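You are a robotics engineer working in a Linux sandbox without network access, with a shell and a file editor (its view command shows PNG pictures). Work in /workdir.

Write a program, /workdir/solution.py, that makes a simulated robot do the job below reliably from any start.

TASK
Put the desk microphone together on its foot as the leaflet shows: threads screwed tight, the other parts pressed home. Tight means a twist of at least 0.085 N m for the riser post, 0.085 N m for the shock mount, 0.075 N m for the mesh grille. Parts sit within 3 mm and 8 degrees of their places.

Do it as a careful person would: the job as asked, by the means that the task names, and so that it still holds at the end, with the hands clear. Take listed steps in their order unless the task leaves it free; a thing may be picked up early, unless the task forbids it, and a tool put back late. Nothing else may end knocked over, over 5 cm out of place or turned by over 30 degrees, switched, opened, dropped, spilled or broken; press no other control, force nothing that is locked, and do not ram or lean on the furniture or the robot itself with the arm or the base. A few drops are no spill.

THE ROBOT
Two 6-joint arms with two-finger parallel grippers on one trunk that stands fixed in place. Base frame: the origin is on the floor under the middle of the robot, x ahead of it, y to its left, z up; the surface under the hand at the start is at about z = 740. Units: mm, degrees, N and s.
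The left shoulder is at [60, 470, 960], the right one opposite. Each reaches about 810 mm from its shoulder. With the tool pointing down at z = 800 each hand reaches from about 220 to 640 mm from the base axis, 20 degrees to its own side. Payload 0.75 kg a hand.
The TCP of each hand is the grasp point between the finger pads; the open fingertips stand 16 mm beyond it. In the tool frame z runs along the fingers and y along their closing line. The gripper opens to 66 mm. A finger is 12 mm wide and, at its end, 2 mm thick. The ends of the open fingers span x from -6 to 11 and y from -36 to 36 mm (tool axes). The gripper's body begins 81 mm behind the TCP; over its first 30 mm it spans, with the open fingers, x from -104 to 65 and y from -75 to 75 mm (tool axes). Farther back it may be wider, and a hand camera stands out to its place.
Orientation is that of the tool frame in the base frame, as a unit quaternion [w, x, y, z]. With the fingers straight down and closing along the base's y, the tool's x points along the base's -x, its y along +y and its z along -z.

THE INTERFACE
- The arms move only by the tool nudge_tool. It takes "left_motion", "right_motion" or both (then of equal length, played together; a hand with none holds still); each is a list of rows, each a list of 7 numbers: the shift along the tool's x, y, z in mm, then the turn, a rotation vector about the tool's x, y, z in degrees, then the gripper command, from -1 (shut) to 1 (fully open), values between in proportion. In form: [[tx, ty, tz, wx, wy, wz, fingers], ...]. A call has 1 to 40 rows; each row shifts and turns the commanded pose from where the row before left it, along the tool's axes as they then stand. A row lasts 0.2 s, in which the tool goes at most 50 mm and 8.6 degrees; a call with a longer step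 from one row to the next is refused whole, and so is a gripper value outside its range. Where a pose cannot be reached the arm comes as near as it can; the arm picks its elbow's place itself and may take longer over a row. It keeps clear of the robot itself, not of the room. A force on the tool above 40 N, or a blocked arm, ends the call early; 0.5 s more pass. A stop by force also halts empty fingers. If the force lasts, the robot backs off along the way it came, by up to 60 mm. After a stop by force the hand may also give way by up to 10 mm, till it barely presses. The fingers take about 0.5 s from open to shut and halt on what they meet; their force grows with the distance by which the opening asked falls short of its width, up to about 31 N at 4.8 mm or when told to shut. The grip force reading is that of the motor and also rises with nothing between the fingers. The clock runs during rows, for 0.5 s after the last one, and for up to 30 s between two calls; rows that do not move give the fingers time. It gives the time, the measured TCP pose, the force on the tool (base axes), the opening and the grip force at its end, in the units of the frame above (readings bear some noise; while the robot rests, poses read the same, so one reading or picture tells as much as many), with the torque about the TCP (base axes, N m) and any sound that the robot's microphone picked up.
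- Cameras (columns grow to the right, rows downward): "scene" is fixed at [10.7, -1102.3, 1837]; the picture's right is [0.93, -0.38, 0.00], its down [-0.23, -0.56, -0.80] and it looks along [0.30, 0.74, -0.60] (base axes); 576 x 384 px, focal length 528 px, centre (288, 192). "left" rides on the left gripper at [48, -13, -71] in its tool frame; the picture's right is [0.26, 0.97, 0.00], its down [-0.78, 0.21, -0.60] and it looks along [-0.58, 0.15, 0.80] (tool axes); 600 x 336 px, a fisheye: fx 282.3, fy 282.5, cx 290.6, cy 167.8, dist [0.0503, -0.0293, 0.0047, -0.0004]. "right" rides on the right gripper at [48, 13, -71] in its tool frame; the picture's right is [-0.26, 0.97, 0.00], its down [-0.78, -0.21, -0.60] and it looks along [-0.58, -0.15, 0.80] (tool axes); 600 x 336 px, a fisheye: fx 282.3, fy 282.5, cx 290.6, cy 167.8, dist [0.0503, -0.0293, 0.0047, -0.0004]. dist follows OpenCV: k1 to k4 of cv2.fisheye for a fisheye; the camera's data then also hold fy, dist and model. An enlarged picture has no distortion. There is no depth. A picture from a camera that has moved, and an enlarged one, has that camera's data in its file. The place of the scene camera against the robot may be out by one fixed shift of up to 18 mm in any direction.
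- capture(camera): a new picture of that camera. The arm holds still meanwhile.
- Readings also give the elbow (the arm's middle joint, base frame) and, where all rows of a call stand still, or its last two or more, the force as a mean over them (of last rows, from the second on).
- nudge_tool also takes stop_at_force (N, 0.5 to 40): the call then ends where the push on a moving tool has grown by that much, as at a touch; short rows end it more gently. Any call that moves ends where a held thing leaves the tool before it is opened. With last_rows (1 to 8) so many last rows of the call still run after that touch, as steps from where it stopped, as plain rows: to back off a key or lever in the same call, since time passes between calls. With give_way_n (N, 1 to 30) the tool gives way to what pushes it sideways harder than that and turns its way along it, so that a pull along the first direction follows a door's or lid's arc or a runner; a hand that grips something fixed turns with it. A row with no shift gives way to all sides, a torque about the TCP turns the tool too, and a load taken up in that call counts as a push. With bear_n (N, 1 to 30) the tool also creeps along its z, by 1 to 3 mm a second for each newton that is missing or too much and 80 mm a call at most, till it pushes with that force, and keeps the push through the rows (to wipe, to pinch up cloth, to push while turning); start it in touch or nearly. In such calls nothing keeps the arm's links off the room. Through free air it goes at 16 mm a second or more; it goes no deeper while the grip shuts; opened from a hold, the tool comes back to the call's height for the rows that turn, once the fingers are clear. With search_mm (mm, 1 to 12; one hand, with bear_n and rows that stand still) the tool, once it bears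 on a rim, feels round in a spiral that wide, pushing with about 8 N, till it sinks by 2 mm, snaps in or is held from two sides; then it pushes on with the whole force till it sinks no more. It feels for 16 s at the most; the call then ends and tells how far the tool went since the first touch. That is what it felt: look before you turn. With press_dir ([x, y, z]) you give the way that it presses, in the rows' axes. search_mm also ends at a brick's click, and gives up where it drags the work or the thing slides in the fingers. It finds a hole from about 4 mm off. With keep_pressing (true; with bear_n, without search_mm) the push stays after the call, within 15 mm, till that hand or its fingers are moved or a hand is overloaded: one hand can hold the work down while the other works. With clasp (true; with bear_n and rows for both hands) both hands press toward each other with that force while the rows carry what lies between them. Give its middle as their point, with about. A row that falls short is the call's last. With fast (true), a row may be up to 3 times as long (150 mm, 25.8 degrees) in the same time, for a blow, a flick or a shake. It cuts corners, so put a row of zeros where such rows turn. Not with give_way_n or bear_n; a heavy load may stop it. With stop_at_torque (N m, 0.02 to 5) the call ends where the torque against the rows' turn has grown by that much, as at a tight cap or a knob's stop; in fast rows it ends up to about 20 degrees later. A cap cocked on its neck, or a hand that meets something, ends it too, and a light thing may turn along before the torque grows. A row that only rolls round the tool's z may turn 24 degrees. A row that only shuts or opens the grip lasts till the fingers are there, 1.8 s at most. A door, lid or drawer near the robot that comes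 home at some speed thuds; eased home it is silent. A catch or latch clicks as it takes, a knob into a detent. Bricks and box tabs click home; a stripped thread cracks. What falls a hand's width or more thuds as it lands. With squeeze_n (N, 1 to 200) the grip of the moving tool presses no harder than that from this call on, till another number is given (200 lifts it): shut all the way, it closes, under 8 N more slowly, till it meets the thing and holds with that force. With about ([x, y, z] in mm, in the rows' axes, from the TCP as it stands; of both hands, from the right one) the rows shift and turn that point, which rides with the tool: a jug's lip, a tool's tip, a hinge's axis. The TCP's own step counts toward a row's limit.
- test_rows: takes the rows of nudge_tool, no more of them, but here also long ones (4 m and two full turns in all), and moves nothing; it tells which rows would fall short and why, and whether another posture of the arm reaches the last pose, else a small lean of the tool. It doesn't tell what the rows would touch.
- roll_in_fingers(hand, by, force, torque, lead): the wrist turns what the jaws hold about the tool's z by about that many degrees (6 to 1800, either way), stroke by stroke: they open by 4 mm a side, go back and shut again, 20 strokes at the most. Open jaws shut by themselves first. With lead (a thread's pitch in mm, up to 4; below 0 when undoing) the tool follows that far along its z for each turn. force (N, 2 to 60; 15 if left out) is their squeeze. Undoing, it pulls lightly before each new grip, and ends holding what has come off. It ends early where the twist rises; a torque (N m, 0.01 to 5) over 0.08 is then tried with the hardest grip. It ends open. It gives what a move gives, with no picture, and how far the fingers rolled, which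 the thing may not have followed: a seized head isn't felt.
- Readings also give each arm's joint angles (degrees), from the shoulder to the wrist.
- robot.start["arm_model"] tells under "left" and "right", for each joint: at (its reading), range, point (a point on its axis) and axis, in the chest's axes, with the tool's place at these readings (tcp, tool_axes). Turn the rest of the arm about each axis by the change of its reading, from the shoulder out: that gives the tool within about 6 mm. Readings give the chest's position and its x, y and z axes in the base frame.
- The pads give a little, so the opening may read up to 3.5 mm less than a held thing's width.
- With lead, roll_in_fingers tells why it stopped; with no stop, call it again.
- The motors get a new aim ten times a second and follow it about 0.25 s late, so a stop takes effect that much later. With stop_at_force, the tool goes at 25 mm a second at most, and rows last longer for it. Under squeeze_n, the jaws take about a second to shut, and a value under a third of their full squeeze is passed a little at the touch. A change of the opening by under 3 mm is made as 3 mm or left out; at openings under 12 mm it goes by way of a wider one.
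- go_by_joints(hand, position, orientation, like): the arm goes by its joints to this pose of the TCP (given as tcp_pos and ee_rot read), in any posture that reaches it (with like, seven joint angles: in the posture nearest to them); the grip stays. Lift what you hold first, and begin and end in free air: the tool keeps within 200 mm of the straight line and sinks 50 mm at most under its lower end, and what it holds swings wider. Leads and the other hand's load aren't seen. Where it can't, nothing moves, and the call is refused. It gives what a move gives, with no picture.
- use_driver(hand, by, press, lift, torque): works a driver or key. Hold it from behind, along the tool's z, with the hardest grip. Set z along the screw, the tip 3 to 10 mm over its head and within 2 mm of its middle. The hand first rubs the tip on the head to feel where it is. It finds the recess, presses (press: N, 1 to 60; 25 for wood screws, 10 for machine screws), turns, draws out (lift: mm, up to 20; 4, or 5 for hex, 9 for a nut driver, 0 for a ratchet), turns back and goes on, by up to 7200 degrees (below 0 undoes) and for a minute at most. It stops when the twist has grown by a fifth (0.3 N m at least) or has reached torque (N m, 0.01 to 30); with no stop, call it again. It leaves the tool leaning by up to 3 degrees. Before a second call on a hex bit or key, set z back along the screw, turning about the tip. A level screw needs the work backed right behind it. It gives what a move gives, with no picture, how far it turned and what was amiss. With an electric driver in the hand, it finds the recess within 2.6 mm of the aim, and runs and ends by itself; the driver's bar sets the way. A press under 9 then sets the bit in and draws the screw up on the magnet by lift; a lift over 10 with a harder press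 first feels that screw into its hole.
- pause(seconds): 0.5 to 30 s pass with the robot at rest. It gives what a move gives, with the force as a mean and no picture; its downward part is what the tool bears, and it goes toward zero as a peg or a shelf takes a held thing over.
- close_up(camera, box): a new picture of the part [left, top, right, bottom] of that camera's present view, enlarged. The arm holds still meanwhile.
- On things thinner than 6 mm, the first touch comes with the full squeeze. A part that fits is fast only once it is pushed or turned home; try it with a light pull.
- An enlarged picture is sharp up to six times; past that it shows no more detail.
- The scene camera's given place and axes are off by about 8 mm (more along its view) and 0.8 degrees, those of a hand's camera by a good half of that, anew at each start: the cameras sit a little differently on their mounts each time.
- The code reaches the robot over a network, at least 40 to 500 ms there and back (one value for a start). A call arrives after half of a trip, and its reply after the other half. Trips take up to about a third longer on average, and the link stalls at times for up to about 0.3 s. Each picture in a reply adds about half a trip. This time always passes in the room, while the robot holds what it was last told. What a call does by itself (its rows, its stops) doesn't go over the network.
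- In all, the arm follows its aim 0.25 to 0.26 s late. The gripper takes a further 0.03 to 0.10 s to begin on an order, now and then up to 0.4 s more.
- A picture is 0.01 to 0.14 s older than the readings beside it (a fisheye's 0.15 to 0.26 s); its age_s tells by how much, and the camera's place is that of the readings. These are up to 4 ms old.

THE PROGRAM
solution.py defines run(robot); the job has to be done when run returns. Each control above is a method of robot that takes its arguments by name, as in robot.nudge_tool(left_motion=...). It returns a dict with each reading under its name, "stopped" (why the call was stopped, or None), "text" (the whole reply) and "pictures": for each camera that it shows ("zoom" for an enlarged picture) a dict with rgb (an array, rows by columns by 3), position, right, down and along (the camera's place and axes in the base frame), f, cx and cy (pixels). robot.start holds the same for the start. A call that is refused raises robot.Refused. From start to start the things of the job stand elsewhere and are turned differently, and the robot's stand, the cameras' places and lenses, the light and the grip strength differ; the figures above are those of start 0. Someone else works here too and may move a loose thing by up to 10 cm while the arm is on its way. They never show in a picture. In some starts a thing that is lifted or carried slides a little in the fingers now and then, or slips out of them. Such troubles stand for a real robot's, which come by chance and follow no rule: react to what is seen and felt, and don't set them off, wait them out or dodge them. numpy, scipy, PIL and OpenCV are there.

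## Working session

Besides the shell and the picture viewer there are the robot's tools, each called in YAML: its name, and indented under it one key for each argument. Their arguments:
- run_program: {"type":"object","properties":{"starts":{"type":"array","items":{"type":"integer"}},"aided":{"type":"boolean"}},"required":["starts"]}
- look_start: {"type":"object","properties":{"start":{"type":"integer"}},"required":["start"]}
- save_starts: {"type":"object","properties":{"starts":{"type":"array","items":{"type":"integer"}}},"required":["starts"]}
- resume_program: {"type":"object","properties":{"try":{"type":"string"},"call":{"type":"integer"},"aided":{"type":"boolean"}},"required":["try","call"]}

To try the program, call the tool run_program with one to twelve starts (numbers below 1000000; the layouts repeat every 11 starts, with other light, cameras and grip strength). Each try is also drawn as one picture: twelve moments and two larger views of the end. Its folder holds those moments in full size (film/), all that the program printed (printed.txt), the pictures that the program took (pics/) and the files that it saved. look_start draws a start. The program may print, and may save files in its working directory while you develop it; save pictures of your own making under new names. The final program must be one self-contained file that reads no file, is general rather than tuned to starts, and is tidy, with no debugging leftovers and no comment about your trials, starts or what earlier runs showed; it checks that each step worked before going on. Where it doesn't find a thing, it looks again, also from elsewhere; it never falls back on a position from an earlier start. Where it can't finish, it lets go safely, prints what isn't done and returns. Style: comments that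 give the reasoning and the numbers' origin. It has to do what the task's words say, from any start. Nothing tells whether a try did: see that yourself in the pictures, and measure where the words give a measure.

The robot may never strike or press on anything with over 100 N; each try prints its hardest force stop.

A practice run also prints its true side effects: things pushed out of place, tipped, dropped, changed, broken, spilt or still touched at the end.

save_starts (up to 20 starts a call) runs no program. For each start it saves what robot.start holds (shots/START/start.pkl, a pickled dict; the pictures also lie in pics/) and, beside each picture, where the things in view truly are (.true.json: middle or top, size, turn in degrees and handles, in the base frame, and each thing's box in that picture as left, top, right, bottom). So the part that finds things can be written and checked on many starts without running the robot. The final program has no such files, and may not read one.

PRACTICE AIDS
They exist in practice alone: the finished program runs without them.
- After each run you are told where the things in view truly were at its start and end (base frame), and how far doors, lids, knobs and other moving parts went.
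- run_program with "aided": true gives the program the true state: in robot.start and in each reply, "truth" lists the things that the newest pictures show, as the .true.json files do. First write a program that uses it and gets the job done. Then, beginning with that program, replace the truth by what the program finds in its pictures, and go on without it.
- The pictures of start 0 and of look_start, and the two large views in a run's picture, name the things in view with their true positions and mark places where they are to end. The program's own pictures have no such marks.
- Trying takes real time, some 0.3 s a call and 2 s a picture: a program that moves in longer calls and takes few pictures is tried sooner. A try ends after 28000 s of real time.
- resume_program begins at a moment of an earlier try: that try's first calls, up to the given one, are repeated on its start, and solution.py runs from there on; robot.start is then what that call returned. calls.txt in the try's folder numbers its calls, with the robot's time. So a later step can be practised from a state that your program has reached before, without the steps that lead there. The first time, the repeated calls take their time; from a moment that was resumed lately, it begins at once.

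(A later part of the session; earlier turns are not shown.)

```bash
cd /workdir; ls; wc -l src/*.py dev/*.py; cat build.sh; cat src/a_head.py src/b_arm.py
```

```text
__pycache__
build.sh
cal
dev
m.png
m_scene.png
mont.py
pics
runs
shots
showtruth.py
solution.py
src
start0
    90 src/a_head.py
   287 src/b_arm.py
   260 src/c_board.py
   155 src/d_shapes.py
    64 src/e_fit.py
    70 src/f_parts.py
   123 src/g_search.py
   256 src/h_plan.py
   159 src/i_eyes.py
   337 src/j_job.py
    11 dev/cached.py
    31 dev/dbg.py
    25 dev/e1.py
    28 dev/e2.py
    31 dev/e3.py
    50 dev/e4.py
    57 dev/e5.py
    18 dev/e6.py
    64 dev/e7.py
    58 dev/e8.py
     4 dev/ed.py
    38 dev/fake.py
     3 dev/full.py
    79 dev/grid0.py
    28 dev/gt.py
    32 dev/kin0.py
    37 dev/lib0.py
    29 dev/log.py
    35 dev/m1.py
    38 dev/m2.py
     9 dev/m3.py
     9 dev/m4.py
    13 dev/t3.py
     7 dev/t4.py
    23 dev/t5.py
    13 dev/t6.py
    15 dev/ts.py
    20 dev/ts2.py
    66 dev/util.py
    16 dev/x.py
    28 dev/x13.py
  2716 total
#!/bin/bash
# build.sh dev-files...
cd /workdir; for f in src/*.py "$@"; do cat $f; echo; echo; done > solution.py; python3 -m py_compile solution.py
"""Puts the desk microphone together on its foot.

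Units are mm, degrees, N and s. Poses are (position, rotation matrix) in the base frame.
"""
import collections
import copy
import functools
import itertools

import cv2
import numpy as np
from scipy import ndimage
from scipy.optimize import least_squares
from scipy.spatial.transform import Rotation

X, Y, UP = np.eye(3)
TOOL_DOWN = np.diag([-1.0, 1.0, -1.0])
TABLE_Z = 740.0                    # given; the calibration ties the hands to it through the board


class Trouble(Exception):
    """A step did not work out; it may be tried again after a new look."""


def norm(v):
    return np.linalg.norm(v, axis=-1)


def unit(v):
    v = np.asarray(v, float)
    return v / np.maximum(norm(v), 1e-9)[..., None]


def turn(vector):
    """Rotation matrix of a rotation vector in degrees."""
    x, y, z = np.radians(vector)
    a = np.sqrt(x * x + y * y + z * z) + 1e-12
    K = np.array([[0, -z, y], [z, 0, -x], [-y, x, 0]]) / a
    return np.eye(3) + np.sin(a) * K + (1 - np.cos(a)) * K @ K


def turn_of(R):
    return np.degrees(Rotation.from_matrix(R).as_rotvec())


def about_y(degrees):
    c, s = np.cos(np.radians(degrees)), np.sin(np.radians(degrees))
    return np.array([[c, 0, s], [0, 1, 0], [-s, 0, c]])


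def about_z(degrees):
    c, s = np.cos(np.radians(degrees)), np.sin(np.radians(degrees))
    return np.array([[c, -s, 0], [s, c, 0], [0, 0, 1]])


def angle_between(a, b):
    return np.degrees(np.arccos(np.clip(unit(a) @ unit(b), -1, 1)))


def bearing(v):
    return np.degrees(np.arctan2(v[1], v[0]))


def swing(a, b):
    """The shortest rotation that takes direction a to direction b."""
    axis = np.cross(a, b)
    if norm(axis) < 1e-9:
        axis = np.cross(a, X if abs(a[0]) < 0.9 else Y)
    return turn(unit(axis) * angle_between(a, b))


def frame(z, y):
    """Axes with this z and with y as near to the given one as may be."""
    z = unit(z)
    y = unit(y - z * (y @ z))
    return np.stack([np.cross(y, z), y, z], 1)


def compose(a, b):
    return a[0] + a[1] @ b[0], a[1] @ b[1]


def inverse(a):
    return -a[1].T @ a[0], a[1].T


def shifted(pose, by):
    return pose[0] + by, pose[1]


# ---------------------------------------------------------------------------------------------
# The arms
# ---------------------------------------------------------------------------------------------

# Link lengths and joint ranges as robot.start["arm_model"] gives them, less its idle third joint.
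UPPER_ARM = np.array([59.55, 0.0, 300.0])
FOREARM, HAND = 300.0, 199.7
# The wrist is kept bent one way: then each pose has one posture, and no path makes the wrist flip.
JOINT_LOW = np.array([-175.0, -104, 2, -175, 4, -175])
JOINT_HIGH = np.array([175.0, 70, 178, 175, 120, 175])
STRAIGHT_ELBOW = 11.2              # the elbow's reading with the arm at full stretch

# How the soft joints behave, measured on this kind of arm: a joint moves only once its aim is
# FRICTION degrees ahead, and it yields by GIVE degrees for each N m that weight or a push puts on it.
FRICTION = np.array([0.17, 1.12, 0.22, 0.12, 0.2, 0.25])
GIVE = np.array([0.15, 0.16, 0.09, 0.9, 0.7, 0.9])
LINK_WEIGHTS = np.array([9.3, 3.8, 4.8, 8.3])      # N: upper arm, forearm, wrist, gripper

OPEN = 66.0                        # widest opening of the fingers

# A finger, measured with the other hand's camera: at each z of the tool, its span in x, and how
# far its inner and outer faces lie outside the pad.
FINGER = np.array([(16, -3, 9, 0, 2), (0, -7, 13, 0, 9), (-20, -14, 17, 0, 17), (-40, -21, 24, 0, 24),
                   (-58, -27, 35, 6, 28), (-80, -22, 24, 8, 28)], float)


def fingers(opening, grown=0.0):
    """Points on the edges of the two fingers in the tool frame, closer together toward the tips."""
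    z = np.array([16, 12, 8, 4, 0, -5, -10, -16, -23, -31, -40, -49, -58, -69, -80.0])
    low, high, inner, outer = (np.interp(-z, -FINGER[:, 0], column) for column in FINGER[:, 1:].T)
    one = np.vstack([np.stack([x, opening / 2 + y, z + grown * (z == 16)], 1)
                     for x in (low - grown, (low + high) / 2, high + grown) for y in (inner - grown, outer + grown)])
    return one, one * [1, -1, 1]


class Arm:
    """One arm, moved in true coordinates: its readings are corrected by calibrated offsets,
    and its aims lead the wanted path by the joints' sag and friction."""

    def __init__(self, robot, side):
        self.robot, self.side = robot, side
        self.sign = 1 if side == "right" else -1
        model = robot.start["arm_model"][side]
        self.shoulder = np.add(model["point"][1], np.round(robot.start["chest position"]))
        self.offset = np.zeros(6)          # true joint angles less their readings
        self.shift = np.zeros(3)           # true shoulder less the given one
        picture = robot.start["pictures"][side]
        self.given_mount = compose(inverse(self.forward(np.delete(model["at"], 2), given=True)),
                                   camera_pose(picture))
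        self.mount = self.given_mount      # the camera in the tool frame
        self.lean = np.zeros(6)            # which way each joint last strained against its friction
        self.trim = np.zeros(6)            # what the model of sag and friction leaves unexplained
        self.held = None                   # name of the part in the fingers, and its pose in the tool frame
        self.opening = OPEN
        self.aim = None                    # the commanded pose, once it is known
        self.take(robot.start)

    def chain(self, q, given=False):
        """Tool pose, and a point on and the direction of each joint's axis."""
        s = self.sign
        shoulder = self.shoulder if given else self.shoulder + self.shift
        waist = about_z(s * q[0])
        upper = waist @ about_y(q[1])
        elbow = shoulder + upper @ UPPER_ARM
        fore = upper @ about_y(q[2])
        wrist = elbow + FOREARM * fore[:, 2]
        rolled = fore @ about_z(s * q[3])
        R = rolled @ about_y(q[4]) @ about_z(s * q[5])
        points = np.array([shoulder, shoulder, elbow, wrist, wrist, wrist])
        axes = np.array([s * UP, waist[:, 1], waist[:, 1], s * fore[:, 2], rolled[:, 1], s * R[:, 2]])
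        return (wrist + HAND * R[:, 2], R), points, axes

    def forward(self, q, given=False):
        return self.chain(q, given)[0]

    def jacobian(self, q, point=(0, 0, 0)):
        """Shift of a point of the tool (mm) and turn of the tool (degrees) per degree of each joint."""
        (p, R), points, axes = self.chain(q)
        return np.vstack([np.radians(np.cross(axes, p + R @ point - points)).T, axes.T])

    def posture(self, pose, spare=4.0):
        """The true joint angles, elbow up, that reach a pose clear of the joints' ends, or None."""
        p, R = pose
        wrist = p - HAND * R[:, 2] - self.shoulder - self.shift
        a, d = norm(UPPER_ARM), norm(wrist)
        if not 150 < d < a + FOREARM - 2.5:      # the last 2.5 mm of stretch take 10 degrees of elbow
            return None
        heading = bearing(wrist)
        slope = np.degrees(np.arctan2(norm(wrist[:2]), wrist[2]))
        upper = slope - np.degrees(np.arccos((a * a + d * d - FOREARM ** 2) / (2 * a * d)))
        fore = slope + np.degrees(np.arccos((FOREARM ** 2 + d * d - a * a) / (2 * FOREARM * d)))
        M = (about_z(heading) @ about_y(fore)).T @ R
        q = np.array([self.sign * heading, upper - STRAIGHT_ELBOW, fore - upper + STRAIGHT_ELBOW,
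                      self.sign * bearing(M[:, 2]), np.degrees(np.arccos(np.clip(M[2, 2], -1, 1))),
                      self.sign * bearing([-M[2, 0], M[2, 1]])])
        spare = spare * np.array([1, 0.15, 1, 1, 0.6, 1])      # the far parts need all of the shoulder's range
        return q if np.all((q - self.offset > JOINT_LOW + spare) & (q - self.offset < JOINT_HIGH - spare)) else None

    def read_joints(self, q, pose):
        """Joint readings are rounded to 0.1 degrees; the pose read with them sharpens them."""
        p, R = self.forward(q, given=True)
        weight = np.r_[[1 / 0.06] * 3, [1 / 0.05] * 3]
        A = np.vstack([self.jacobian(q) * weight[:, None], np.eye(6) / 0.05])
        b = np.r_[np.r_[pose[0] - p, turn_of(pose[1] @ R.T)] * weight, np.zeros(6)]
        return q + np.linalg.lstsq(A, b, rcond=None)[0]

    def take(self, reply):
        """Keeps the readings of a reply."""
        get = lambda name: reply[f"{self.side}_{name}"]
        w, x, y, z = get("ee_rot")
        pose = np.array(get("tcp_pos")), Rotation.from_quat([x, y, z, w]).as_matrix()
        self.reading = self.read_joints(np.delete(get("joint angles"), 2), pose)
        self.force = np.array(reply.get(f"{self.side}_mean force", get("force")))
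        self.torque = pose[1][:, 2] @ get("ft_torque")      # about the tool's z
        self.width = get("gripper_width")
        return reply

    @property
    def q(self):
        return self.reading + self.offset

    @property
    def pose(self):
        return self.forward(self.q)

    def aim_for(self, q, push=(0, 0, 0)):
        """The commanded pose that brings the joints to q, or holds them there pushing with a force."""
        (p, R), points, axes = self.chain(q)
        shoulder, elbow, wrist = points[1:4]
        places = np.array([0.3 * shoulder + 0.7 * elbow, 0.65 * elbow + 0.35 * wrist,
                           0.13 * elbow + 0.87 * wrist, wrist + R @ [-12, 0, 73], p])
        forces = np.vstack([LINK_WEIGHTS[:, None] * UP, push])
        torque = [axes[j] @ np.cross(places[first:] - points[j], forces[first:]).sum(0) / 1000
                  for j, first in enumerate((0, 0, 1, 2, 3, 3))]
        aim = q - self.offset + GIVE * torque + FRICTION * self.lean + self.trim
        aim[2] = max(aim[2], STRAIGHT_ELBOW + 4)
        return self.forward(aim, given=True)

    def send(self, aims, **options):
        """Plays commanded poses, one a row, and more rows where a step would be too long."""
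        rows = []
        fingers = 2 * self.opening / OPEN - 1
        for p, R in aims:
            spin = turn_of(self.aim[1].T @ R)
            n = int(max(norm(p - self.aim[0]) / 48, norm(spin) / 8.4)) + 1
            for k in range(n):
                axes = self.aim[1] @ turn(spin * k / n)
                rows.append([float(v) for v in (*axes.T @ (p - self.aim[0]) / n, *spin / n, fingers)])
            self.aim = p, R
        for first in range(0, len(rows), 40):
            reply = self.take(self.robot.nudge_tool(**{f"{self.side}_motion": rows[first:first + 40]}, **options))
            if reply["stopped"] or "out of reach" in reply["text"]:
                self.lose_aim()
                raise Trouble(f"the {self.side} arm was stopped: {reply['stopped'] or 'out of reach'}")
        return reply

    def lose_aim(self):
        """After a stop or a built-in motion the robot aims to hold the arm where it stands."""
        self.lean, self.trim = np.zeros(6), np.zeros(6)
        self.aim = self.aim_for(self.q)

    def follow(self, path, free=True, rest=1, push=(0, 0, 0)):
        """Follows true joint angles, one set a row. In free air what is missed at the end trims
        later aims; in touch with something it must not, or the push would build up."""
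        aims, last = [], self.q
        for i, q in enumerate(path):
            lean = np.where(np.abs(q - last) > 0.035, np.sign(q - last), self.lean)
            if i == 0 and np.any(lean != self.lean):
                self.lean = lean                  # a row of its own takes up the friction
                aims.append(self.aim_for(last, push))
            self.lean = lean
            self.trim *= np.exp(-np.abs(q - last) / 20)      # a trim holds only nearby
            aims.append(self.aim_for(q, push))
            last = q
        reply = self.send(aims + aims[-1:] * rest)
        if free:
            self.trim = np.clip(self.trim + 0.6 * (last - self.q), -1.5, 1.5)      # the rest is chance
        return reply

    def along(self, poses, q):
        """Joint angles that lead on from q through some poses, as far as they can be followed."""
        path = [q]
        for pose in poses:
            q = self.posture(pose)
            if q is None or np.abs(q - path[-1]).max() > 20:
                break
            path.append(q)
        return path[1:]

    def line(self, goal, step=20.0, start=None):
        """Joint angles along a straight line to a pose, or None where it can't be followed."""
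        q = self.q if start is None else start
        p, R = self.forward(q)
        spin = turn_of(R.T @ goal[1])
        n = int(max(norm(goal[0] - p) / step, norm(spin) / 6)) + 1
        path = self.along([(p + k * (goal[0] - p), R @ turn(k * spin)) for k in np.arange(1, n + 1) / n], q)
        return path if len(path) == n else None

    def move(self, goal, step=20.0, **options):
        path = self.line(goal, step)
        if path is None:
            raise Trouble(f"the {self.side} arm can't go straight to {goal[0].round()}")
        return self.follow(path, **options)

    def settle(self, goal, point=(0, 0, 0), within=1.0, tries=8):
        """Brings a point of the tool to where it would be at the goal, level more exactly than in
        height. Elbow and wrist move in jerks of 1 to 3 mm, so it takes some tries to land near."""
        wanted = self.posture(goal)
        for _ in range(tries):
            p, R = self.pose
            miss = goal[0] + goal[1] @ point - p - R @ point
            if wanted is None or norm(miss[:2]) < within and abs(miss[2]) < 2 * within and norm(turn_of(goal[1] @ R.T)) < 1.5:
                break
            step = wanted - self.q
            step[np.abs(step) < [0, 0.15, 0, 0.5, 0.5, 0.7]] = 0      # near enough, if the others make up for it
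            J = self.jacobian(self.q, point)[:2]
            step[[0, 2]] += np.linalg.solve(J[:, [0, 2]].T @ J[:, [0, 2]] + np.eye(2), J[:, [0, 2]].T @ (miss[:2] - J @ step))
            self.follow([self.q + step])
        p, R = self.pose
        return goal[0] + goal[1] @ point - p - R @ point

    def jump(self, q):
        """Goes by the joints through free air, which also fixes the commanded pose anew."""
        self.lean, self.trim = np.sign(np.round(q - self.q)), np.zeros(6)
        p, R = self.aim_for(q)
        x, y, z, w = Rotation.from_matrix(R).as_quat()
        try:
            reply = self.robot.go_by_joints(hand=self.side, position=p.tolist(),
                                            orientation=[float(v) for v in (w, x, y, z)],
                                            like=np.insert(q - self.offset, 2, 0).tolist())
        except self.robot.Refused as refusal:
            raise Trouble(f"the {self.side} arm can't change its posture: {refusal}")
        self.aim = p, R
        if self.take(reply)["stopped"]:
            self.lose_aim()
            raise Trouble(f"the {self.side} arm was stopped: {reply['stopped']}")

    def relax(self):
        """Takes the strain out of the arm, so that it doesn't spring when the fingers let go."""
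        try:
            self.jump(self.q)
        except Trouble:
            self.send([self.aim_for(self.q)])

    def twist(self, point, degrees, push=0.0, lead=0.0, **options):
        """Turns the tool about the line along its z through a point of it, sinking by a thread's lead.
        The last joint turns it; the first, fourth and fifth keep that line where it is."""
        start, (p, R) = self.q, self.pose
        fixed = p + R @ point
        self.lean, self.trim = np.zeros(6), np.zeros(6)
        aims = []
        for done in np.linspace(0, degrees, int(abs(degrees) / 8.3) + 2):
            q = start + self.sign * done * np.eye(6)[5]
            p, R = self.forward(q)
            J = self.jacobian(q, point)[:, [0, 3, 4]]
            A = np.vstack([J[:2], J[3:5], 0.3 * np.eye(3)])
            q[[0, 3, 4]] += np.linalg.lstsq(A, np.r_[(fixed - p - R @ point)[:2], np.zeros(5)], rcond=None)[0]
            aims.append(shifted(self.aim_for(q, -push * UP), -lead * done / 360 * UP))
        if norm(aims[0][0] - self.aim[0]) > 1:      # a call of its own, or taking up the push reads as a torque
            self.send(aims[:1])
        self.send(aims[1:], **options)

    def wait(self, rows=2):
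        return self.send([self.aim] * rows)

    def grip(self, opening, **options):
        self.opening = float(np.clip(opening, 0, OPEN))
        self.send([self.aim] * 3, **options)
        return self.width

    def look(self, at=None, radius=60.0):
        """An enlarged picture, of what lies within a radius of a point or else of the view's middle."""
        box = [132, 0, 468, 336]
        if at is not None:
            lens = self.robot.start["pictures"][self.side]
            p, R = compose(self.pose, self.mount)
            ray = R.T @ (at - p)
            off_axis = np.radians(angle_between(ray, UP))      # near enough the fisheye's image height
            middle = [lens["cx"], lens["cy"]] + lens["f"] * off_axis * unit(ray[:2])
            half = np.clip(lens["f"] * np.arctan(radius / norm(ray)), 45, 168)
            u, v = np.clip(middle, half, [600 - half, 336 - half])
            box = [int(u - half), int(v - half), int(u + half), int(v + half)]
        picture = self.robot.close_up(camera=self.side, box=box)["pictures"]["zoom"]
        self.reading = self.read_joints(self.reading, compose(camera_pose(picture), inverse(self.given_mount)))
        return View(picture, compose(self.pose, self.mount), self)
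```

```bash
cd /workdir; cat src/f_parts.py src/e_fit.py
```

```text
# Brightness, warmth and greenness of a colour in logs. They are taken against the board's colour
# in the same camera, which cancels the light and the camera's cast.
TO_TONES = np.array([[1 / 3, 1 / 3, 1 / 3], [1, 0, -1], [-0.5, 1, -0.5]], np.float32).T
# Their mean and spread for each material, measured in pictures under a dozen different lights.
TONES = {"black": ((-1.3, -0.18, -0.04), (0.5, 0.09, 0.03)), "steel": ((-0.35, -0.12, -0.02), (0.27, 0.08, 0.02)),
         "satin": ((-0.35, 0.3, 0.06), (0.25, 0.11, 0.025)), "gold": ((-0.65, 1.0, 0.33), (0.25, 0.3, 0.1)),
         "white": ((-0.15, -0.03, 0), (0.22, 0.08, 0.02)), "orange": ((-0.55, 0.9, 0.07), (0.25, 0.26, 0.08))}
# The same for the board and the table, in the light and in the shade.
BACKDROP = [((0, 0, 0), (0.08, 0.02, 0.012)), ((-0.25, 0.03, 0.005), (0.2, 0.035, 0.015)),
            ((-0.07, 0.18, 0.03), (0.09, 0.04, 0.012)), ((-0.3, 0.2, 0.035), (0.2, 0.05, 0.015))]

# The parts, measured in close pictures of them from several sides.
STUD = [(4.75, 0, 0, "steel"), (4.75, 10, 0, "steel"), (4, 10.2, 0, "steel"), (4, 12, 1, "steel"), (0, 12, 0, "")]


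def stud(height):
    return [(r, height + h, *rest) for r, h, *rest in STUD]


SHAPES = {
    "foot": Shape(
        Lathe((0, 0, 0, "black"), (64, 0, 0, "black"), (65, 1, 0, "black"), (65, 10, 0, "black"), (64.3, 11.3, 0, "black"),
              (62.5, 12, 0, "black"), (12, 12, 1, "black"), (12, 16, 1, "black"), *stud(16)),
        Box((-10.2, 43.2, 12), (10.2, 56.8, 32), "black"), step=4),
    "riser": Shape(
        Lathe((0, 12, 0, "black"), (4.9, 12, 0, "black"), (4.9, 0, 1, "steel"), (10, 0, 1, "steel"), (10, 13, 1, "steel"),
              (10, 40, 1, "steel"), *stud(40)), step=2),
    "mount": Shape(
        Lathe((0, 12, 0, "black"), (4.9, 12, 0, "black"), (4.9, 0, 0, "black"), (12, 0, 1, "black"), (12, 14, 0, "black"),
              (22, 14, 1, "black"), (22, 20, 0, "black"), (25, 26, 0, "black"), (29, 26, 1, "black"), (29, 38, 1, "black"), (26, 38, 1, "black"),
              (26, 27, 0, "black"), (22, 27, 0, "black"), (22, 32, 1, "black"), (19.3, 32, 1, "black"), (19.3, 18, 1, "black"), (0, 18, 0, ""))),
    "body": Shape(
        Lathe((0, 0, 0, "satin"), (17, 0, 1, "satin"), (19, 2, 0, "satin"), (19, 58, 1, "black"), (19, 62, 1, "black"), (16.3, 62, 0, "gold"),
              (16.3, 70, 1, "gold"), (5.7, 70, 1, "black"), (5.7, 60, 0, "black"), (0, 60, 0, ""))),
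    "capsule": Shape(
        Lathe((0, 0, 0, "gold"), (5.3, 0, 1, "gold"), (5.3, 10, 0, "white"), (12, 10, 0, "white"), (13, 11, 0, "white"), (13, 27, 0, "white"), (12, 28, 0, "white"),
              (11, 28, 1, "gold"), (11, 31, 1, "gold"), (0, 31, 0, "")), step=2),
    "grille": Shape(
        Lathe((0, 45, 0, "black"), (17, 35, 0, "black"), (17, 0, 1, "steel"), (20, 0, 1, "steel"), (19.8, 10, 1, "steel"), (19.7, 36, 0, "steel"),
              (18.4, 41.8, 0, "steel"), (14.3, 47.6, 0, "steel"), (7.4, 50.7, 0, "steel"), (0, 52, 0, ""))),
    "foam": Shape(
        Lathe((0, 50, 0, "orange"), (19, 40, 0, "orange"), (19, 0, 1, "orange"), (26, 0, 0, "orange"), (27, 2, 0, "orange"), (27, 38, 0, "orange"), (25, 47, 0, "orange"),
              (19, 55, 0, "orange"), (10, 59, 0, "orange"), (0, 60, 0, ""))),
    "filter": Shape(
        Box((-6, -2.3, 0), (6, 2.3, 18), "steel"), Box((-7.4, -6.3, 19), (7.4, 6.3, 53.5), "black", False),
        Lathe((0, 50, 0, "black"), (3.5, 50, 0, "black"), (3.5, 121, 0, "black"), (0, 121, 0, "")),
        Lathe((0, -2, 0, "black"), (33, -2, 0, "black"), (33, -4, 1, "black"), (38, -4, 1, "black"), (38, 4, 1, "black"), (33, 4, 1, "black"),
              (33, 2, 0, "black"), (0, 2, 0, ""), place=(158 * UP, frame(Y, UP))), step=4),
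}
TELLING = {"foot": ["black"], "foam": ["orange"], "filter": ["black"], "mount": ["black"], "body": ["satin", "gold"],
           "capsule": ["gold"], "grille": ["steel"], "riser": ["steel"]}      # large parts first: they may hide or mimic small ones

# How the parts go on, in the leaflet's order: where each comes to sit in the foot's frame, and how
# far above that it first meets what takes it. Measured on the parts and on the finished microphone.
Joint = collections.namedtuple("Joint", "seat entry")
JOINTS = {"riser": Joint(18 * UP, 10), "mount": Joint(58 * UP, 11), "body": Joint(75.5 * UP, 14),
          "capsule": Joint(135.5 * UP, 10), "grille": Joint(137.5 * UP, 8), "foam": Joint(137.5 * UP, 45),
          "filter": Joint(np.array([0, 50, 13.5]), 18.5)}
# The threads go three turns of 1.6 mm. They are turned with a squeeze (N) under which the pads slip at
# about 0.2 N m: twice what is asked, and no more, whatever the torque reading says.
PITCH = 1.6
THREADS = {"riser": 200, "mount": 11, "grille": 15}


def stack_of(names):
    """The foot with these round parts on it, as one shape."""
    pieces = [copy.copy(piece) for name in names for piece in SHAPES[name].pieces]
    for piece, name in zip(pieces, names):
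        piece.place = JOINTS[name].seat, np.eye(3)
    return Shape(*SHAPES["foot"].pieces, *pieces)
def find_edges(view, pixels, across, reach, scale):
    """Edges in the picture across the expected lines: their offsets in pixels, and how clear they
    are from 0 to 1. Reach is in mm, scale in pixels per mm."""
    step = max(0.8, reach * scale / 12)
    offsets = step * np.arange(-14, 15)
    along = across[:, ::-1] * [1, -1]
    spread = max(1.5, 0.6 * scale) * np.linspace(-1.5, 1.5, 4)      # evens out grain and the mesh's holes
    places = pixels[:, None, None] + offsets[:, None, None] * across[:, None, None] + spread[:, None] * along[:, None, None]
    colours = cv2.remap(view.blurred(step), places.reshape(len(pixels), -1, 2).astype(np.float32), None,
                        cv2.INTER_LINEAR, borderMode=cv2.BORDER_REPLICATE).reshape(places.shape[:-1] + (3,)).mean(2)
    change = colours[:, 2:] - colours[:, :-2]
    # Shadows change only the brightness, so a change of hue counts three times as much.
    grey = change.mean(-1, keepdims=True)
    strength = np.sqrt(grey[..., 0] ** 2 + 9 * ((change - grey) ** 2).mean(-1))
    before, here, after = strength[:, :-2], strength[:, 1:-1], strength[:, 2:]
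    exact = offsets[2:-2] + step * np.clip((before - after) / (2 * (before + after - 2 * here) - 1e-9), -0.5, 0.5)
    return exact, (here >= before) * (here > after) * here ** 2 / (here ** 2 + 0.12 ** 2)


def match_lines(shape, pose, view, reach):
    """Pairs the shape's lines with edges in a view. Returns the points, the direction in which each
    is measured, its miss in mm, and how well an edge supports it."""
    eye = view.pose[0]
    points, along = shape.outline((eye - pose[0]) @ pose[1])
    points, along = points @ pose[1].T + pose[0], along @ pose[1].T
    pixels = view.project(points)
    free = view.free(pixels)
    points, along, pixels = points[free], along[free], pixels[free]
    if len(points) < 8:
        return np.zeros((0, 3)), np.zeros((0, 3)), np.zeros(0), np.zeros(0)
    across = unit(view.project(points + along) - pixels)[:, ::-1] * [1, -1]
    way = unit(np.cross(along, points - eye))
    scales = ((view.project(points + way) - pixels) * across).sum(-1)
    scale = np.median(np.abs(scales))
    offsets, clear = find_edges(view, pixels, across, reach, scale)
    weights = clear * np.exp(-0.5 * (offsets / max(0.4 * reach * scale, 0.9)) ** 2)
    miss = (weights ** 2 * offsets).sum(1) / ((weights ** 2).sum(1) + 1e-9) / scales
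    return points, way, miss, weights.max(1)


def fit_pose(shape, pose, views, doubt, axes=np.eye(3), reaches=(6, 4, 3, 2, 1.5, 1, 1)):
    """Moves a shape till its lines lie on the edges in the views. Doubt is how far the first pose may
    be out, in mm along and degrees about some axes. Returns the pose and the share of its lines that
    edges support."""
    axes = np.kron(np.eye(2), axes)
    prior = axes / np.square(doubt) @ axes.T
    total = np.zeros(6)
    support = np.zeros(0)
    for reach in reaches:
        middle = pose[0] + pose[1] @ shape.middle
        A, b, support = prior.copy(), -prior @ total, np.zeros(0)
        for view in views:
            points, way, miss, weight = match_lines(shape, pose, view, reach)
            J = np.hstack([way, np.radians(np.cross(points - middle, way))])
            # Errors along a line go together, so a view counts as some 20 measurements. Each is
            # as good as 1/600 of the camera's distance, or as a third of the reach.
            error = np.hypot(norm(middle - view.pose[0]) / 600, reach / 3)
            w = weight * 20 / max(len(points), 60) / error ** 2
            A, b, support = A + J.T @ (J * w[:, None]), b + J.T @ (w * miss), np.r_[support, weight]
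        change = np.linalg.solve(A, b)
        total += change
        R = turn(change[3:]) @ pose[1]
        pose = middle + change[:3] - R @ shape.middle, R
    return pose, support.mean() if len(support) else 0.0
```

```bash
cd /workdir; cat src/g_search.py src/i_eyes.py
```

```text
# ---------------------------------------------------------------------------------------------
# Searching pictures for a part whose place is unknown, or known only roughly
# ---------------------------------------------------------------------------------------------

FARTHEST = BOARD_HALF[0] + 10      # behind the board stands the leaflet, whose drawings mimic the parts
SPREADS = (3.0, 1.3)               # mm by which edges are smeared for the rough and the fine search


def board_tone(views, board):
    grid = board[0] + np.array([[x, y, 0] for x in range(-120, 121, 8) for y in range(-240, 241, 8)]) @ board[1].T
    pixels = [(view, view.project(grid)) for view in views]
    return np.median(np.vstack([view.sample(view.log, at[view.free(at)]) for view, at in pixels]), 0) @ TO_TONES


class Clues:
    """A view at half its size, as how much each pixel looks like each material and like an edge."""

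    def __init__(self, view):
        self.view = view
        tones = view.log @ TO_TONES - view.arm.tone.astype(np.float32)
        small = cv2.pyrDown(tones)
        odds = lambda mean, spread: np.exp(-0.5 * (((small - np.float32(mean)) / np.float32(spread)) ** 2).sum(-1)) / np.prod(spread)
        other = 3 + 2 * sum(odds(*tone) for tone in BACKDROP)      # 3: the odds of any odd colour
        self.colour = np.stack([1 - other / (other + odds(*tone)) for tone in TONES.values()], -1).astype(np.float16)

        def slope(blur):
            """The gradient with its angle doubled, so that both signs of an edge are the same."""
            smooth = cv2.GaussianBlur(tones * np.float32([1, 1.2, 1.4]), (0, 0), blur)
            squared = ((cv2.Sobel(smooth, -1, 1, 0) + 1j * cv2.Sobel(smooth, -1, 0, 1)) ** 2).sum(-1) / 64
            return squared, np.sqrt(np.abs(squared))

        squared, fine = slope(1.2)
        sharp = np.maximum(fine - 1.2 * slope(3.5)[1], 0) ** 2      # a shadow's rim is as steep at both blurs
        edge = squared / (fine ** 2 + 1e-9) * sharp / (sharp + 0.012 ** 2)
        edge = cv2.pyrDown(np.dstack([edge.real, edge.imag]))
        scale = view.f / 2 / max(view.distance, 120)
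        self.edges = [np.clip(cv2.GaussianBlur(edge, (0, 0), s * scale) * np.hypot(1, 1.4 * s * scale), -1, 1).astype(np.float16)
                      for s in SPREADS]
        self.usable = view.hidden[::2, ::2] == 0
        self.usable[[0, -1]] = self.usable[:, [0, -1]] = False

    def index(self, pixels):
        u, v = np.moveaxis(np.clip(pixels / 2 + 0.5, 0, np.array(self.usable.shape[::-1]) - 1).astype(np.int32), -1, 0)
        return v, u


def likeness(shape, middles, axes, clues, usable, level):
    """How well many poses of a shape, given by its middle and axes, explain the views: the share
    of its lines that lie on edges plus the share of its surface that has its colour."""
    sums, weights = np.zeros((2, len(middles))), np.full((2, len(middles)), 0.3)      # little seen, little believed
    for clue, free in zip(clues, usable):
        view = clue.view
        sight = view.pose[0] - middles
        near = np.flatnonzero(view.shows(view.project(middles), -20) & (norm(sight) < 480))
        if not len(near):
            continue
        R, points, materials = shape.aspects(axes[near], unit(sight[near]))
        pixels = view.project(points @ R.transpose(0, 2, 1) + middles[near, None])
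        lines, ends, faces = np.split(pixels, 3, 1)
        along = (ends - lines) @ [1, 1j]
        along = along ** 2 / (np.abs(along) ** 2 + 1e-9)
        lines, faces = clue.index(lines), clue.index(faces)
        edge = clue.edges[level][lines]
        found = -edge[..., 0] * along.real - edge[..., 1] * along.imag, clue.colour[(*faces, materials)]
        closeness = np.minimum(1, 250 / norm(sight[near])) ** 2
        for k, seen in enumerate((free[lines], free[faces])):
            sums[k, near] += closeness * (found[k] * seen).mean(1)
            weights[k, near] += closeness * seen.mean(1)
    return (sums / weights).T @ [1, 0.6]


def resting_axes(name):
    """The ways a part may come to rest on a flat top."""
    tilts = {"foot": (0,), "filter": (90,), "mount": (0, 57, 180)}.get(name, (0, 90, 180))
    return np.array([about_z(yaw) @ turn([tilt, 0, 0]) for tilt in tilts
                     for yaw in (range(0, 360, 15) if tilt % 180 or name == "foot" else [0])])


def search(bench, name, views, near=None, within=0.0):
    """The likeliest pose of a part, anywhere or within some distance of a point, and its score."""
    shape = bench.shapes[name]
    clues = [view.clues for view in views]
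    # What other parts cover, or hide, neither speaks for this one nor against it.
    usable = [clue.usable & ~bench.covered(clue.view, but=name)[::2, ::2] for clue in clues]
    pitch = 4 if 0 < within < 30 else 6
    spots = np.array([[x, y, 0.0] for x in range(200, 760, pitch) for y in range(-460, 461, pitch)])
    spots = spots[(bench.on_board(spots)[:, 0] < FARTHEST) & (True if near is None else norm((spots - near)[:, :2]) < within)]
    spots[:, 2] = bench.ground(spots)
    # Only places that show one of the part's telling colours are worth trying.
    telling = [k for k, material in enumerate(TONES) if material in TELLING[name]]
    votes, counts = np.zeros(len(spots)), np.full(len(spots), 0.5)
    for clue, free in zip(clues, usable):
        at = clue.index(clue.view.project(spots + 15 * UP))
        seen = free[at] & (norm(spots - clue.view.pose[0]) < 480)
        votes += seen * cv2.blur(clue.colour[..., telling].max(-1).astype(np.float32), (7, 7))[at]
        counts += seen
    promise = votes / counts
    spots = spots[np.argsort(-promise)[:700 if name in ("foot", "filter") else 350]]
    axes = resting_axes(name)
    hull = shape.hull - shape.middle
    middles = (spots[:, None] - (axes[:, 2] @ hull.T).min(1)[:, None] * UP).reshape(-1, 3)
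    axes = np.tile(axes, (len(spots), 1, 1))
    scores = np.concatenate([likeness(shape, middles[i:i + 2000], axes[i:i + 2000], clues, usable, 0)
                             for i in range(0, len(axes), 2000)] or [[]])
    # The best few that differ are shaken into place, which also finds a part that leans on an edge.
    chance = np.random.default_rng(0)
    found = []
    for _ in range(min(6, len(scores))):
        best = scores.argmax()
        middle, R = middles[best], axes[best]
        scores[(norm(middles - middle) < 12) & (norm(axes - R).max(1) < 0.7)] = -1
        for size in np.geomspace(4, 0.6, 9):
            steps = chance.normal(size=(2, 90, 3)) * size * (np.arange(90) > 0)[:, None]
            tried = middle + steps[0], Rotation.from_rotvec(1.4 * steps[1] / shape.radius).as_matrix() @ R
            points = tried[0][:, None] + hull @ tried[1].transpose(0, 2, 1)
            gap = (points[..., 2] - bench.ground(points)).min(1)
            afloat = np.maximum(0, gap - (12 if name == "filter" else 2))      # the filter has its rests
            astray = afloat + np.maximum(0, -2 - gap) + np.maximum(0, bench.on_board(tried[0])[:, 0] - FARTHEST)
            score = likeness(shape, *tried, clues, usable, int(size < 1.8)) - 0.02 * astray
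            middle, R = (each[score.argmax()] for each in tried)
        found.append((score.max(), (middle - R @ shape.middle, R)))
    score, pose = max(found, key=lambda item: item[0], default=(0.0, None))
    return pose, score
# ---------------------------------------------------------------------------------------------
# Looking
# ---------------------------------------------------------------------------------------------

LIKE_ENOUGH = 0.6                  # a part scores 0.73 and more in a search where it is
SUPPORTED = 0.27                   # edges support 0.31 and more of a right fit, 0.25 at most of a wrong one
# Spots on the board's plane (y toward the arm's own side) whose views cover the table within reach.
OVERVIEW = [(-200, 280), (-200, 70), (-60, 70), (60, 70), (50, 280), (-70, 300)]


class Eyes:
    """Finds the parts with the hands' cameras. One arm works at a time; the other stays parked."""

    def __init__(self, robot):
        self.robot = robot
        self.arms = [Arm(robot, "left"), Arm(robot, "right")]
        self.bench = None
        self.dice = np.random.default_rng(0)
        self.setbacks = 0

    def chance(self):
        """A random cost, so that what has failed is not tried in just the same way again."""
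        return self.dice.random() * min(self.setbacks, 3) / 2

    def use(self, arm):
        if arm is not self.arm:
            self.bench.travel(self.arm, PARKED)
            self.arm = arm

    def nearest_arm(self, point):
        return min(self.arms, key=lambda arm: norm(point - arm.shoulder))

    def set_up(self):
        """Finds the board, calibrates both arms on it, and finds all parts."""
        picture = self.robot.start["pictures"]["scene"]
        board = find_board(View(picture, camera_pose(picture)))
        for arm in self.arms:
            arm.jump(PARKED)
        if board is None:
            picture = self.robot.capture(camera="scene")["pictures"]["scene"]
            board = find_board(View(picture, camera_pose(picture)))
        if board is None:
            raise Trouble("the board is not to be seen")
        boards, taken = zip(*(self.calibrated(arm, board) for arm in self.arms))
        self.bench = Bench(join_arms(self.arms, boards))
        for arm, views in zip(self.arms, taken):
            for view in views:
                view.pose = compose(arm.forward(view.reading + arm.offset), arm.mount)
            arm.tone = board_tone(views, self.bench.board)
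        say("board", self.bench.board[0], [(a.offset, a.shift) for a in self.arms])  #D
        views = self.overview() + taken[0] + taken[1]
        for name in TELLING:
            self.bench.poses[name], score = search(self.bench, name, views)
            say("found", name, round(score, 2), self.bench.middle(name), self.bench.poses[name][1][:, 2], truth(self, name))  #D

    def calibrated(self, arm, board):
        """Takes pictures of the grid till seven of them agree on the arm's errors."""
        views, found = [], board
        for aside in (0, 25, -25):
            for q in list(survey_postures(arm, shifted(found, aside * Y))):
                arm.jump(q)
                arm.wait()
                views.append(arm.look())
            arm.jump(PARKED)
            found, agreeing = calibrate(arm, views, found)
            say("calibrated", arm.side, len(views), agreeing)  #D
            if agreeing >= 7:
                return found, views
        raise Trouble(f"the {arm.side} arm can't be calibrated on the board")

    def overview(self):
        views = []
        for arm in sorted(self.arms, key=lambda arm: arm is not self.arm):
            self.use(arm)
            for x, y in OVERVIEW:
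                at = self.bench.board[0] + self.bench.board[1] @ [x, -arm.sign * y, 0]
                views += self.views(None, at, 320, 220, count=1)
        return views

    def look(self, name, at, radius):
        """A picture of a part, in which what may hide it is marked."""
        arm = self.arm
        view = arm.look(at, radius)
        view.distance = norm(at - view.pose[0])
        if name:
            view.hidden |= self.bench.covered(view, but=name, nearer_than=view.distance - 20)
        if arm.held and arm.held[0] != name:
            mask = np.zeros_like(view.hidden)
            view.cover(mask, SHAPES[arm.held[0]], compose(arm.pose, arm.held[1]))
            view.hidden |= cv2.dilate(mask, np.ones((25, 25)))
        return view

    def views(self, name, at, distance, radius, count=2, slope=32):
        """Pictures of a place from directions that differ by 45 degrees or, failing that, by 20."""
        views, looks = [], []
        for apart in (45, 20):
            for q, look in viewpoints(self.bench, self.arm, at, distance, slope, self.chance):
                if all(angle_between(look, other) > apart for other in looks):
                    self.bench.travel(self.arm, q)
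                    looks.append(look)
                    views.append(self.look(name, at, radius))
                    if len(views) == count:
                        return views
        return views

    def study(self, name):
        """Measures a thing on the table from close by. If it has gone, it is looked for round that
        place, and then everywhere."""
        bench = self.bench
        shape = bench.shapes[name]
        for within in (0, 160, np.inf):
            self.use(self.nearest_arm(bench.middle(name)))
            if within:
                views = self.views(None, bench.middle(name), 300, 220, count=3) if within < np.inf else self.overview()
                pose, score = search(bench, name, views, bench.middle(name), within)
                say("  searched", name, within, round(score, 2), pose and pose[0], truth(self, name))  #D
                if pose is None:
                    continue
                bench.poses[name] = pose
                self.use(self.nearest_arm(bench.middle(name)))
            views = self.views(name, bench.middle(name), 135 + shape.radius, shape.radius + 25)
            pose, score = search(bench, name, views, bench.middle(name), 20)
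            if score > LIKE_ENOUGH:
                pose, support = fit_pose(shape, pose, views, doubt=(5, 5, 3, 5, 5, 8))
                say("study", name, len(views), round(score, 2), round(support, 2), pose[0], pose[1][:, 2], round(bearing(pose[1][:, 1])), truth(self, name))  #D
                if support > SUPPORTED:
                    bench.poses[name] = pose
                    return
            say("  not there", name, round(score, 2), truth(self, name))  #D
        raise Trouble(f"the {name} is not to be found")

    def confirm(self, name, views, doubt=(4, 4, 1.5, 1, 1, 3)):
        """Fits a thing anew where it was last seen."""
        old = self.bench.middle(name)
        pose, support = fit_pose(self.bench.shapes[name], self.bench.poses[name], views, doubt)
        say("  confirm", name, round(support, 2), pose[0] + pose[1] @ self.bench.shapes[name].middle - old, pose[1][:, 2])  #D
        if support < SUPPORTED:
            raise Trouble(f"the {name} is not where it was")
        self.bench.poses[name] = pose

    def look_in_hand(self, point):
        """Measures how the held part lies in the fingers. The pads fix it across them; along them it
        may have slid, or swung about their closing line."""
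        arm = self.arm
        name, (p, R) = arm.held
        shape, middle = SHAPES[name], p + R @ point
        view = self.look(name, arm.pose[0] + arm.pose[1] @ (p + R @ point * 0.7), min(shape.radius + 10, 50))
        fits = []
        for x, z, swung in [(0, 0, 0), (5, 0, 0), (-5, 0, 0), (0, 6, 0), (0, 0, 12), (0, 0, -12)]:
            axes = about_y(swung) @ R
            guess = compose(arm.pose, (middle + [x, 0, z] - axes @ point, axes))
            pose, support = fit_pose(shape, guess, [view], (3, 0.7, 3, 1.5, 7, 1.5), arm.pose[1], (4, 3, 2, 1.5, 1, 1))
            fits.append((support + (0 if fits else 0.03), compose(inverse(arm.pose), pose)))
        support, held = max(fits, key=lambda fit: fit[0])
        say("  in hand", name, [round(float(f[0]), 2) for f in fits], held[0] + held[1] @ point, held[1][:, 2], "was", middle, R[:, 2], arm.width)  #D
        if support < SUPPORTED:
            raise Trouble(f"the {name} doesn't lie in the fingers as it should")
        arm.held = name, held
```

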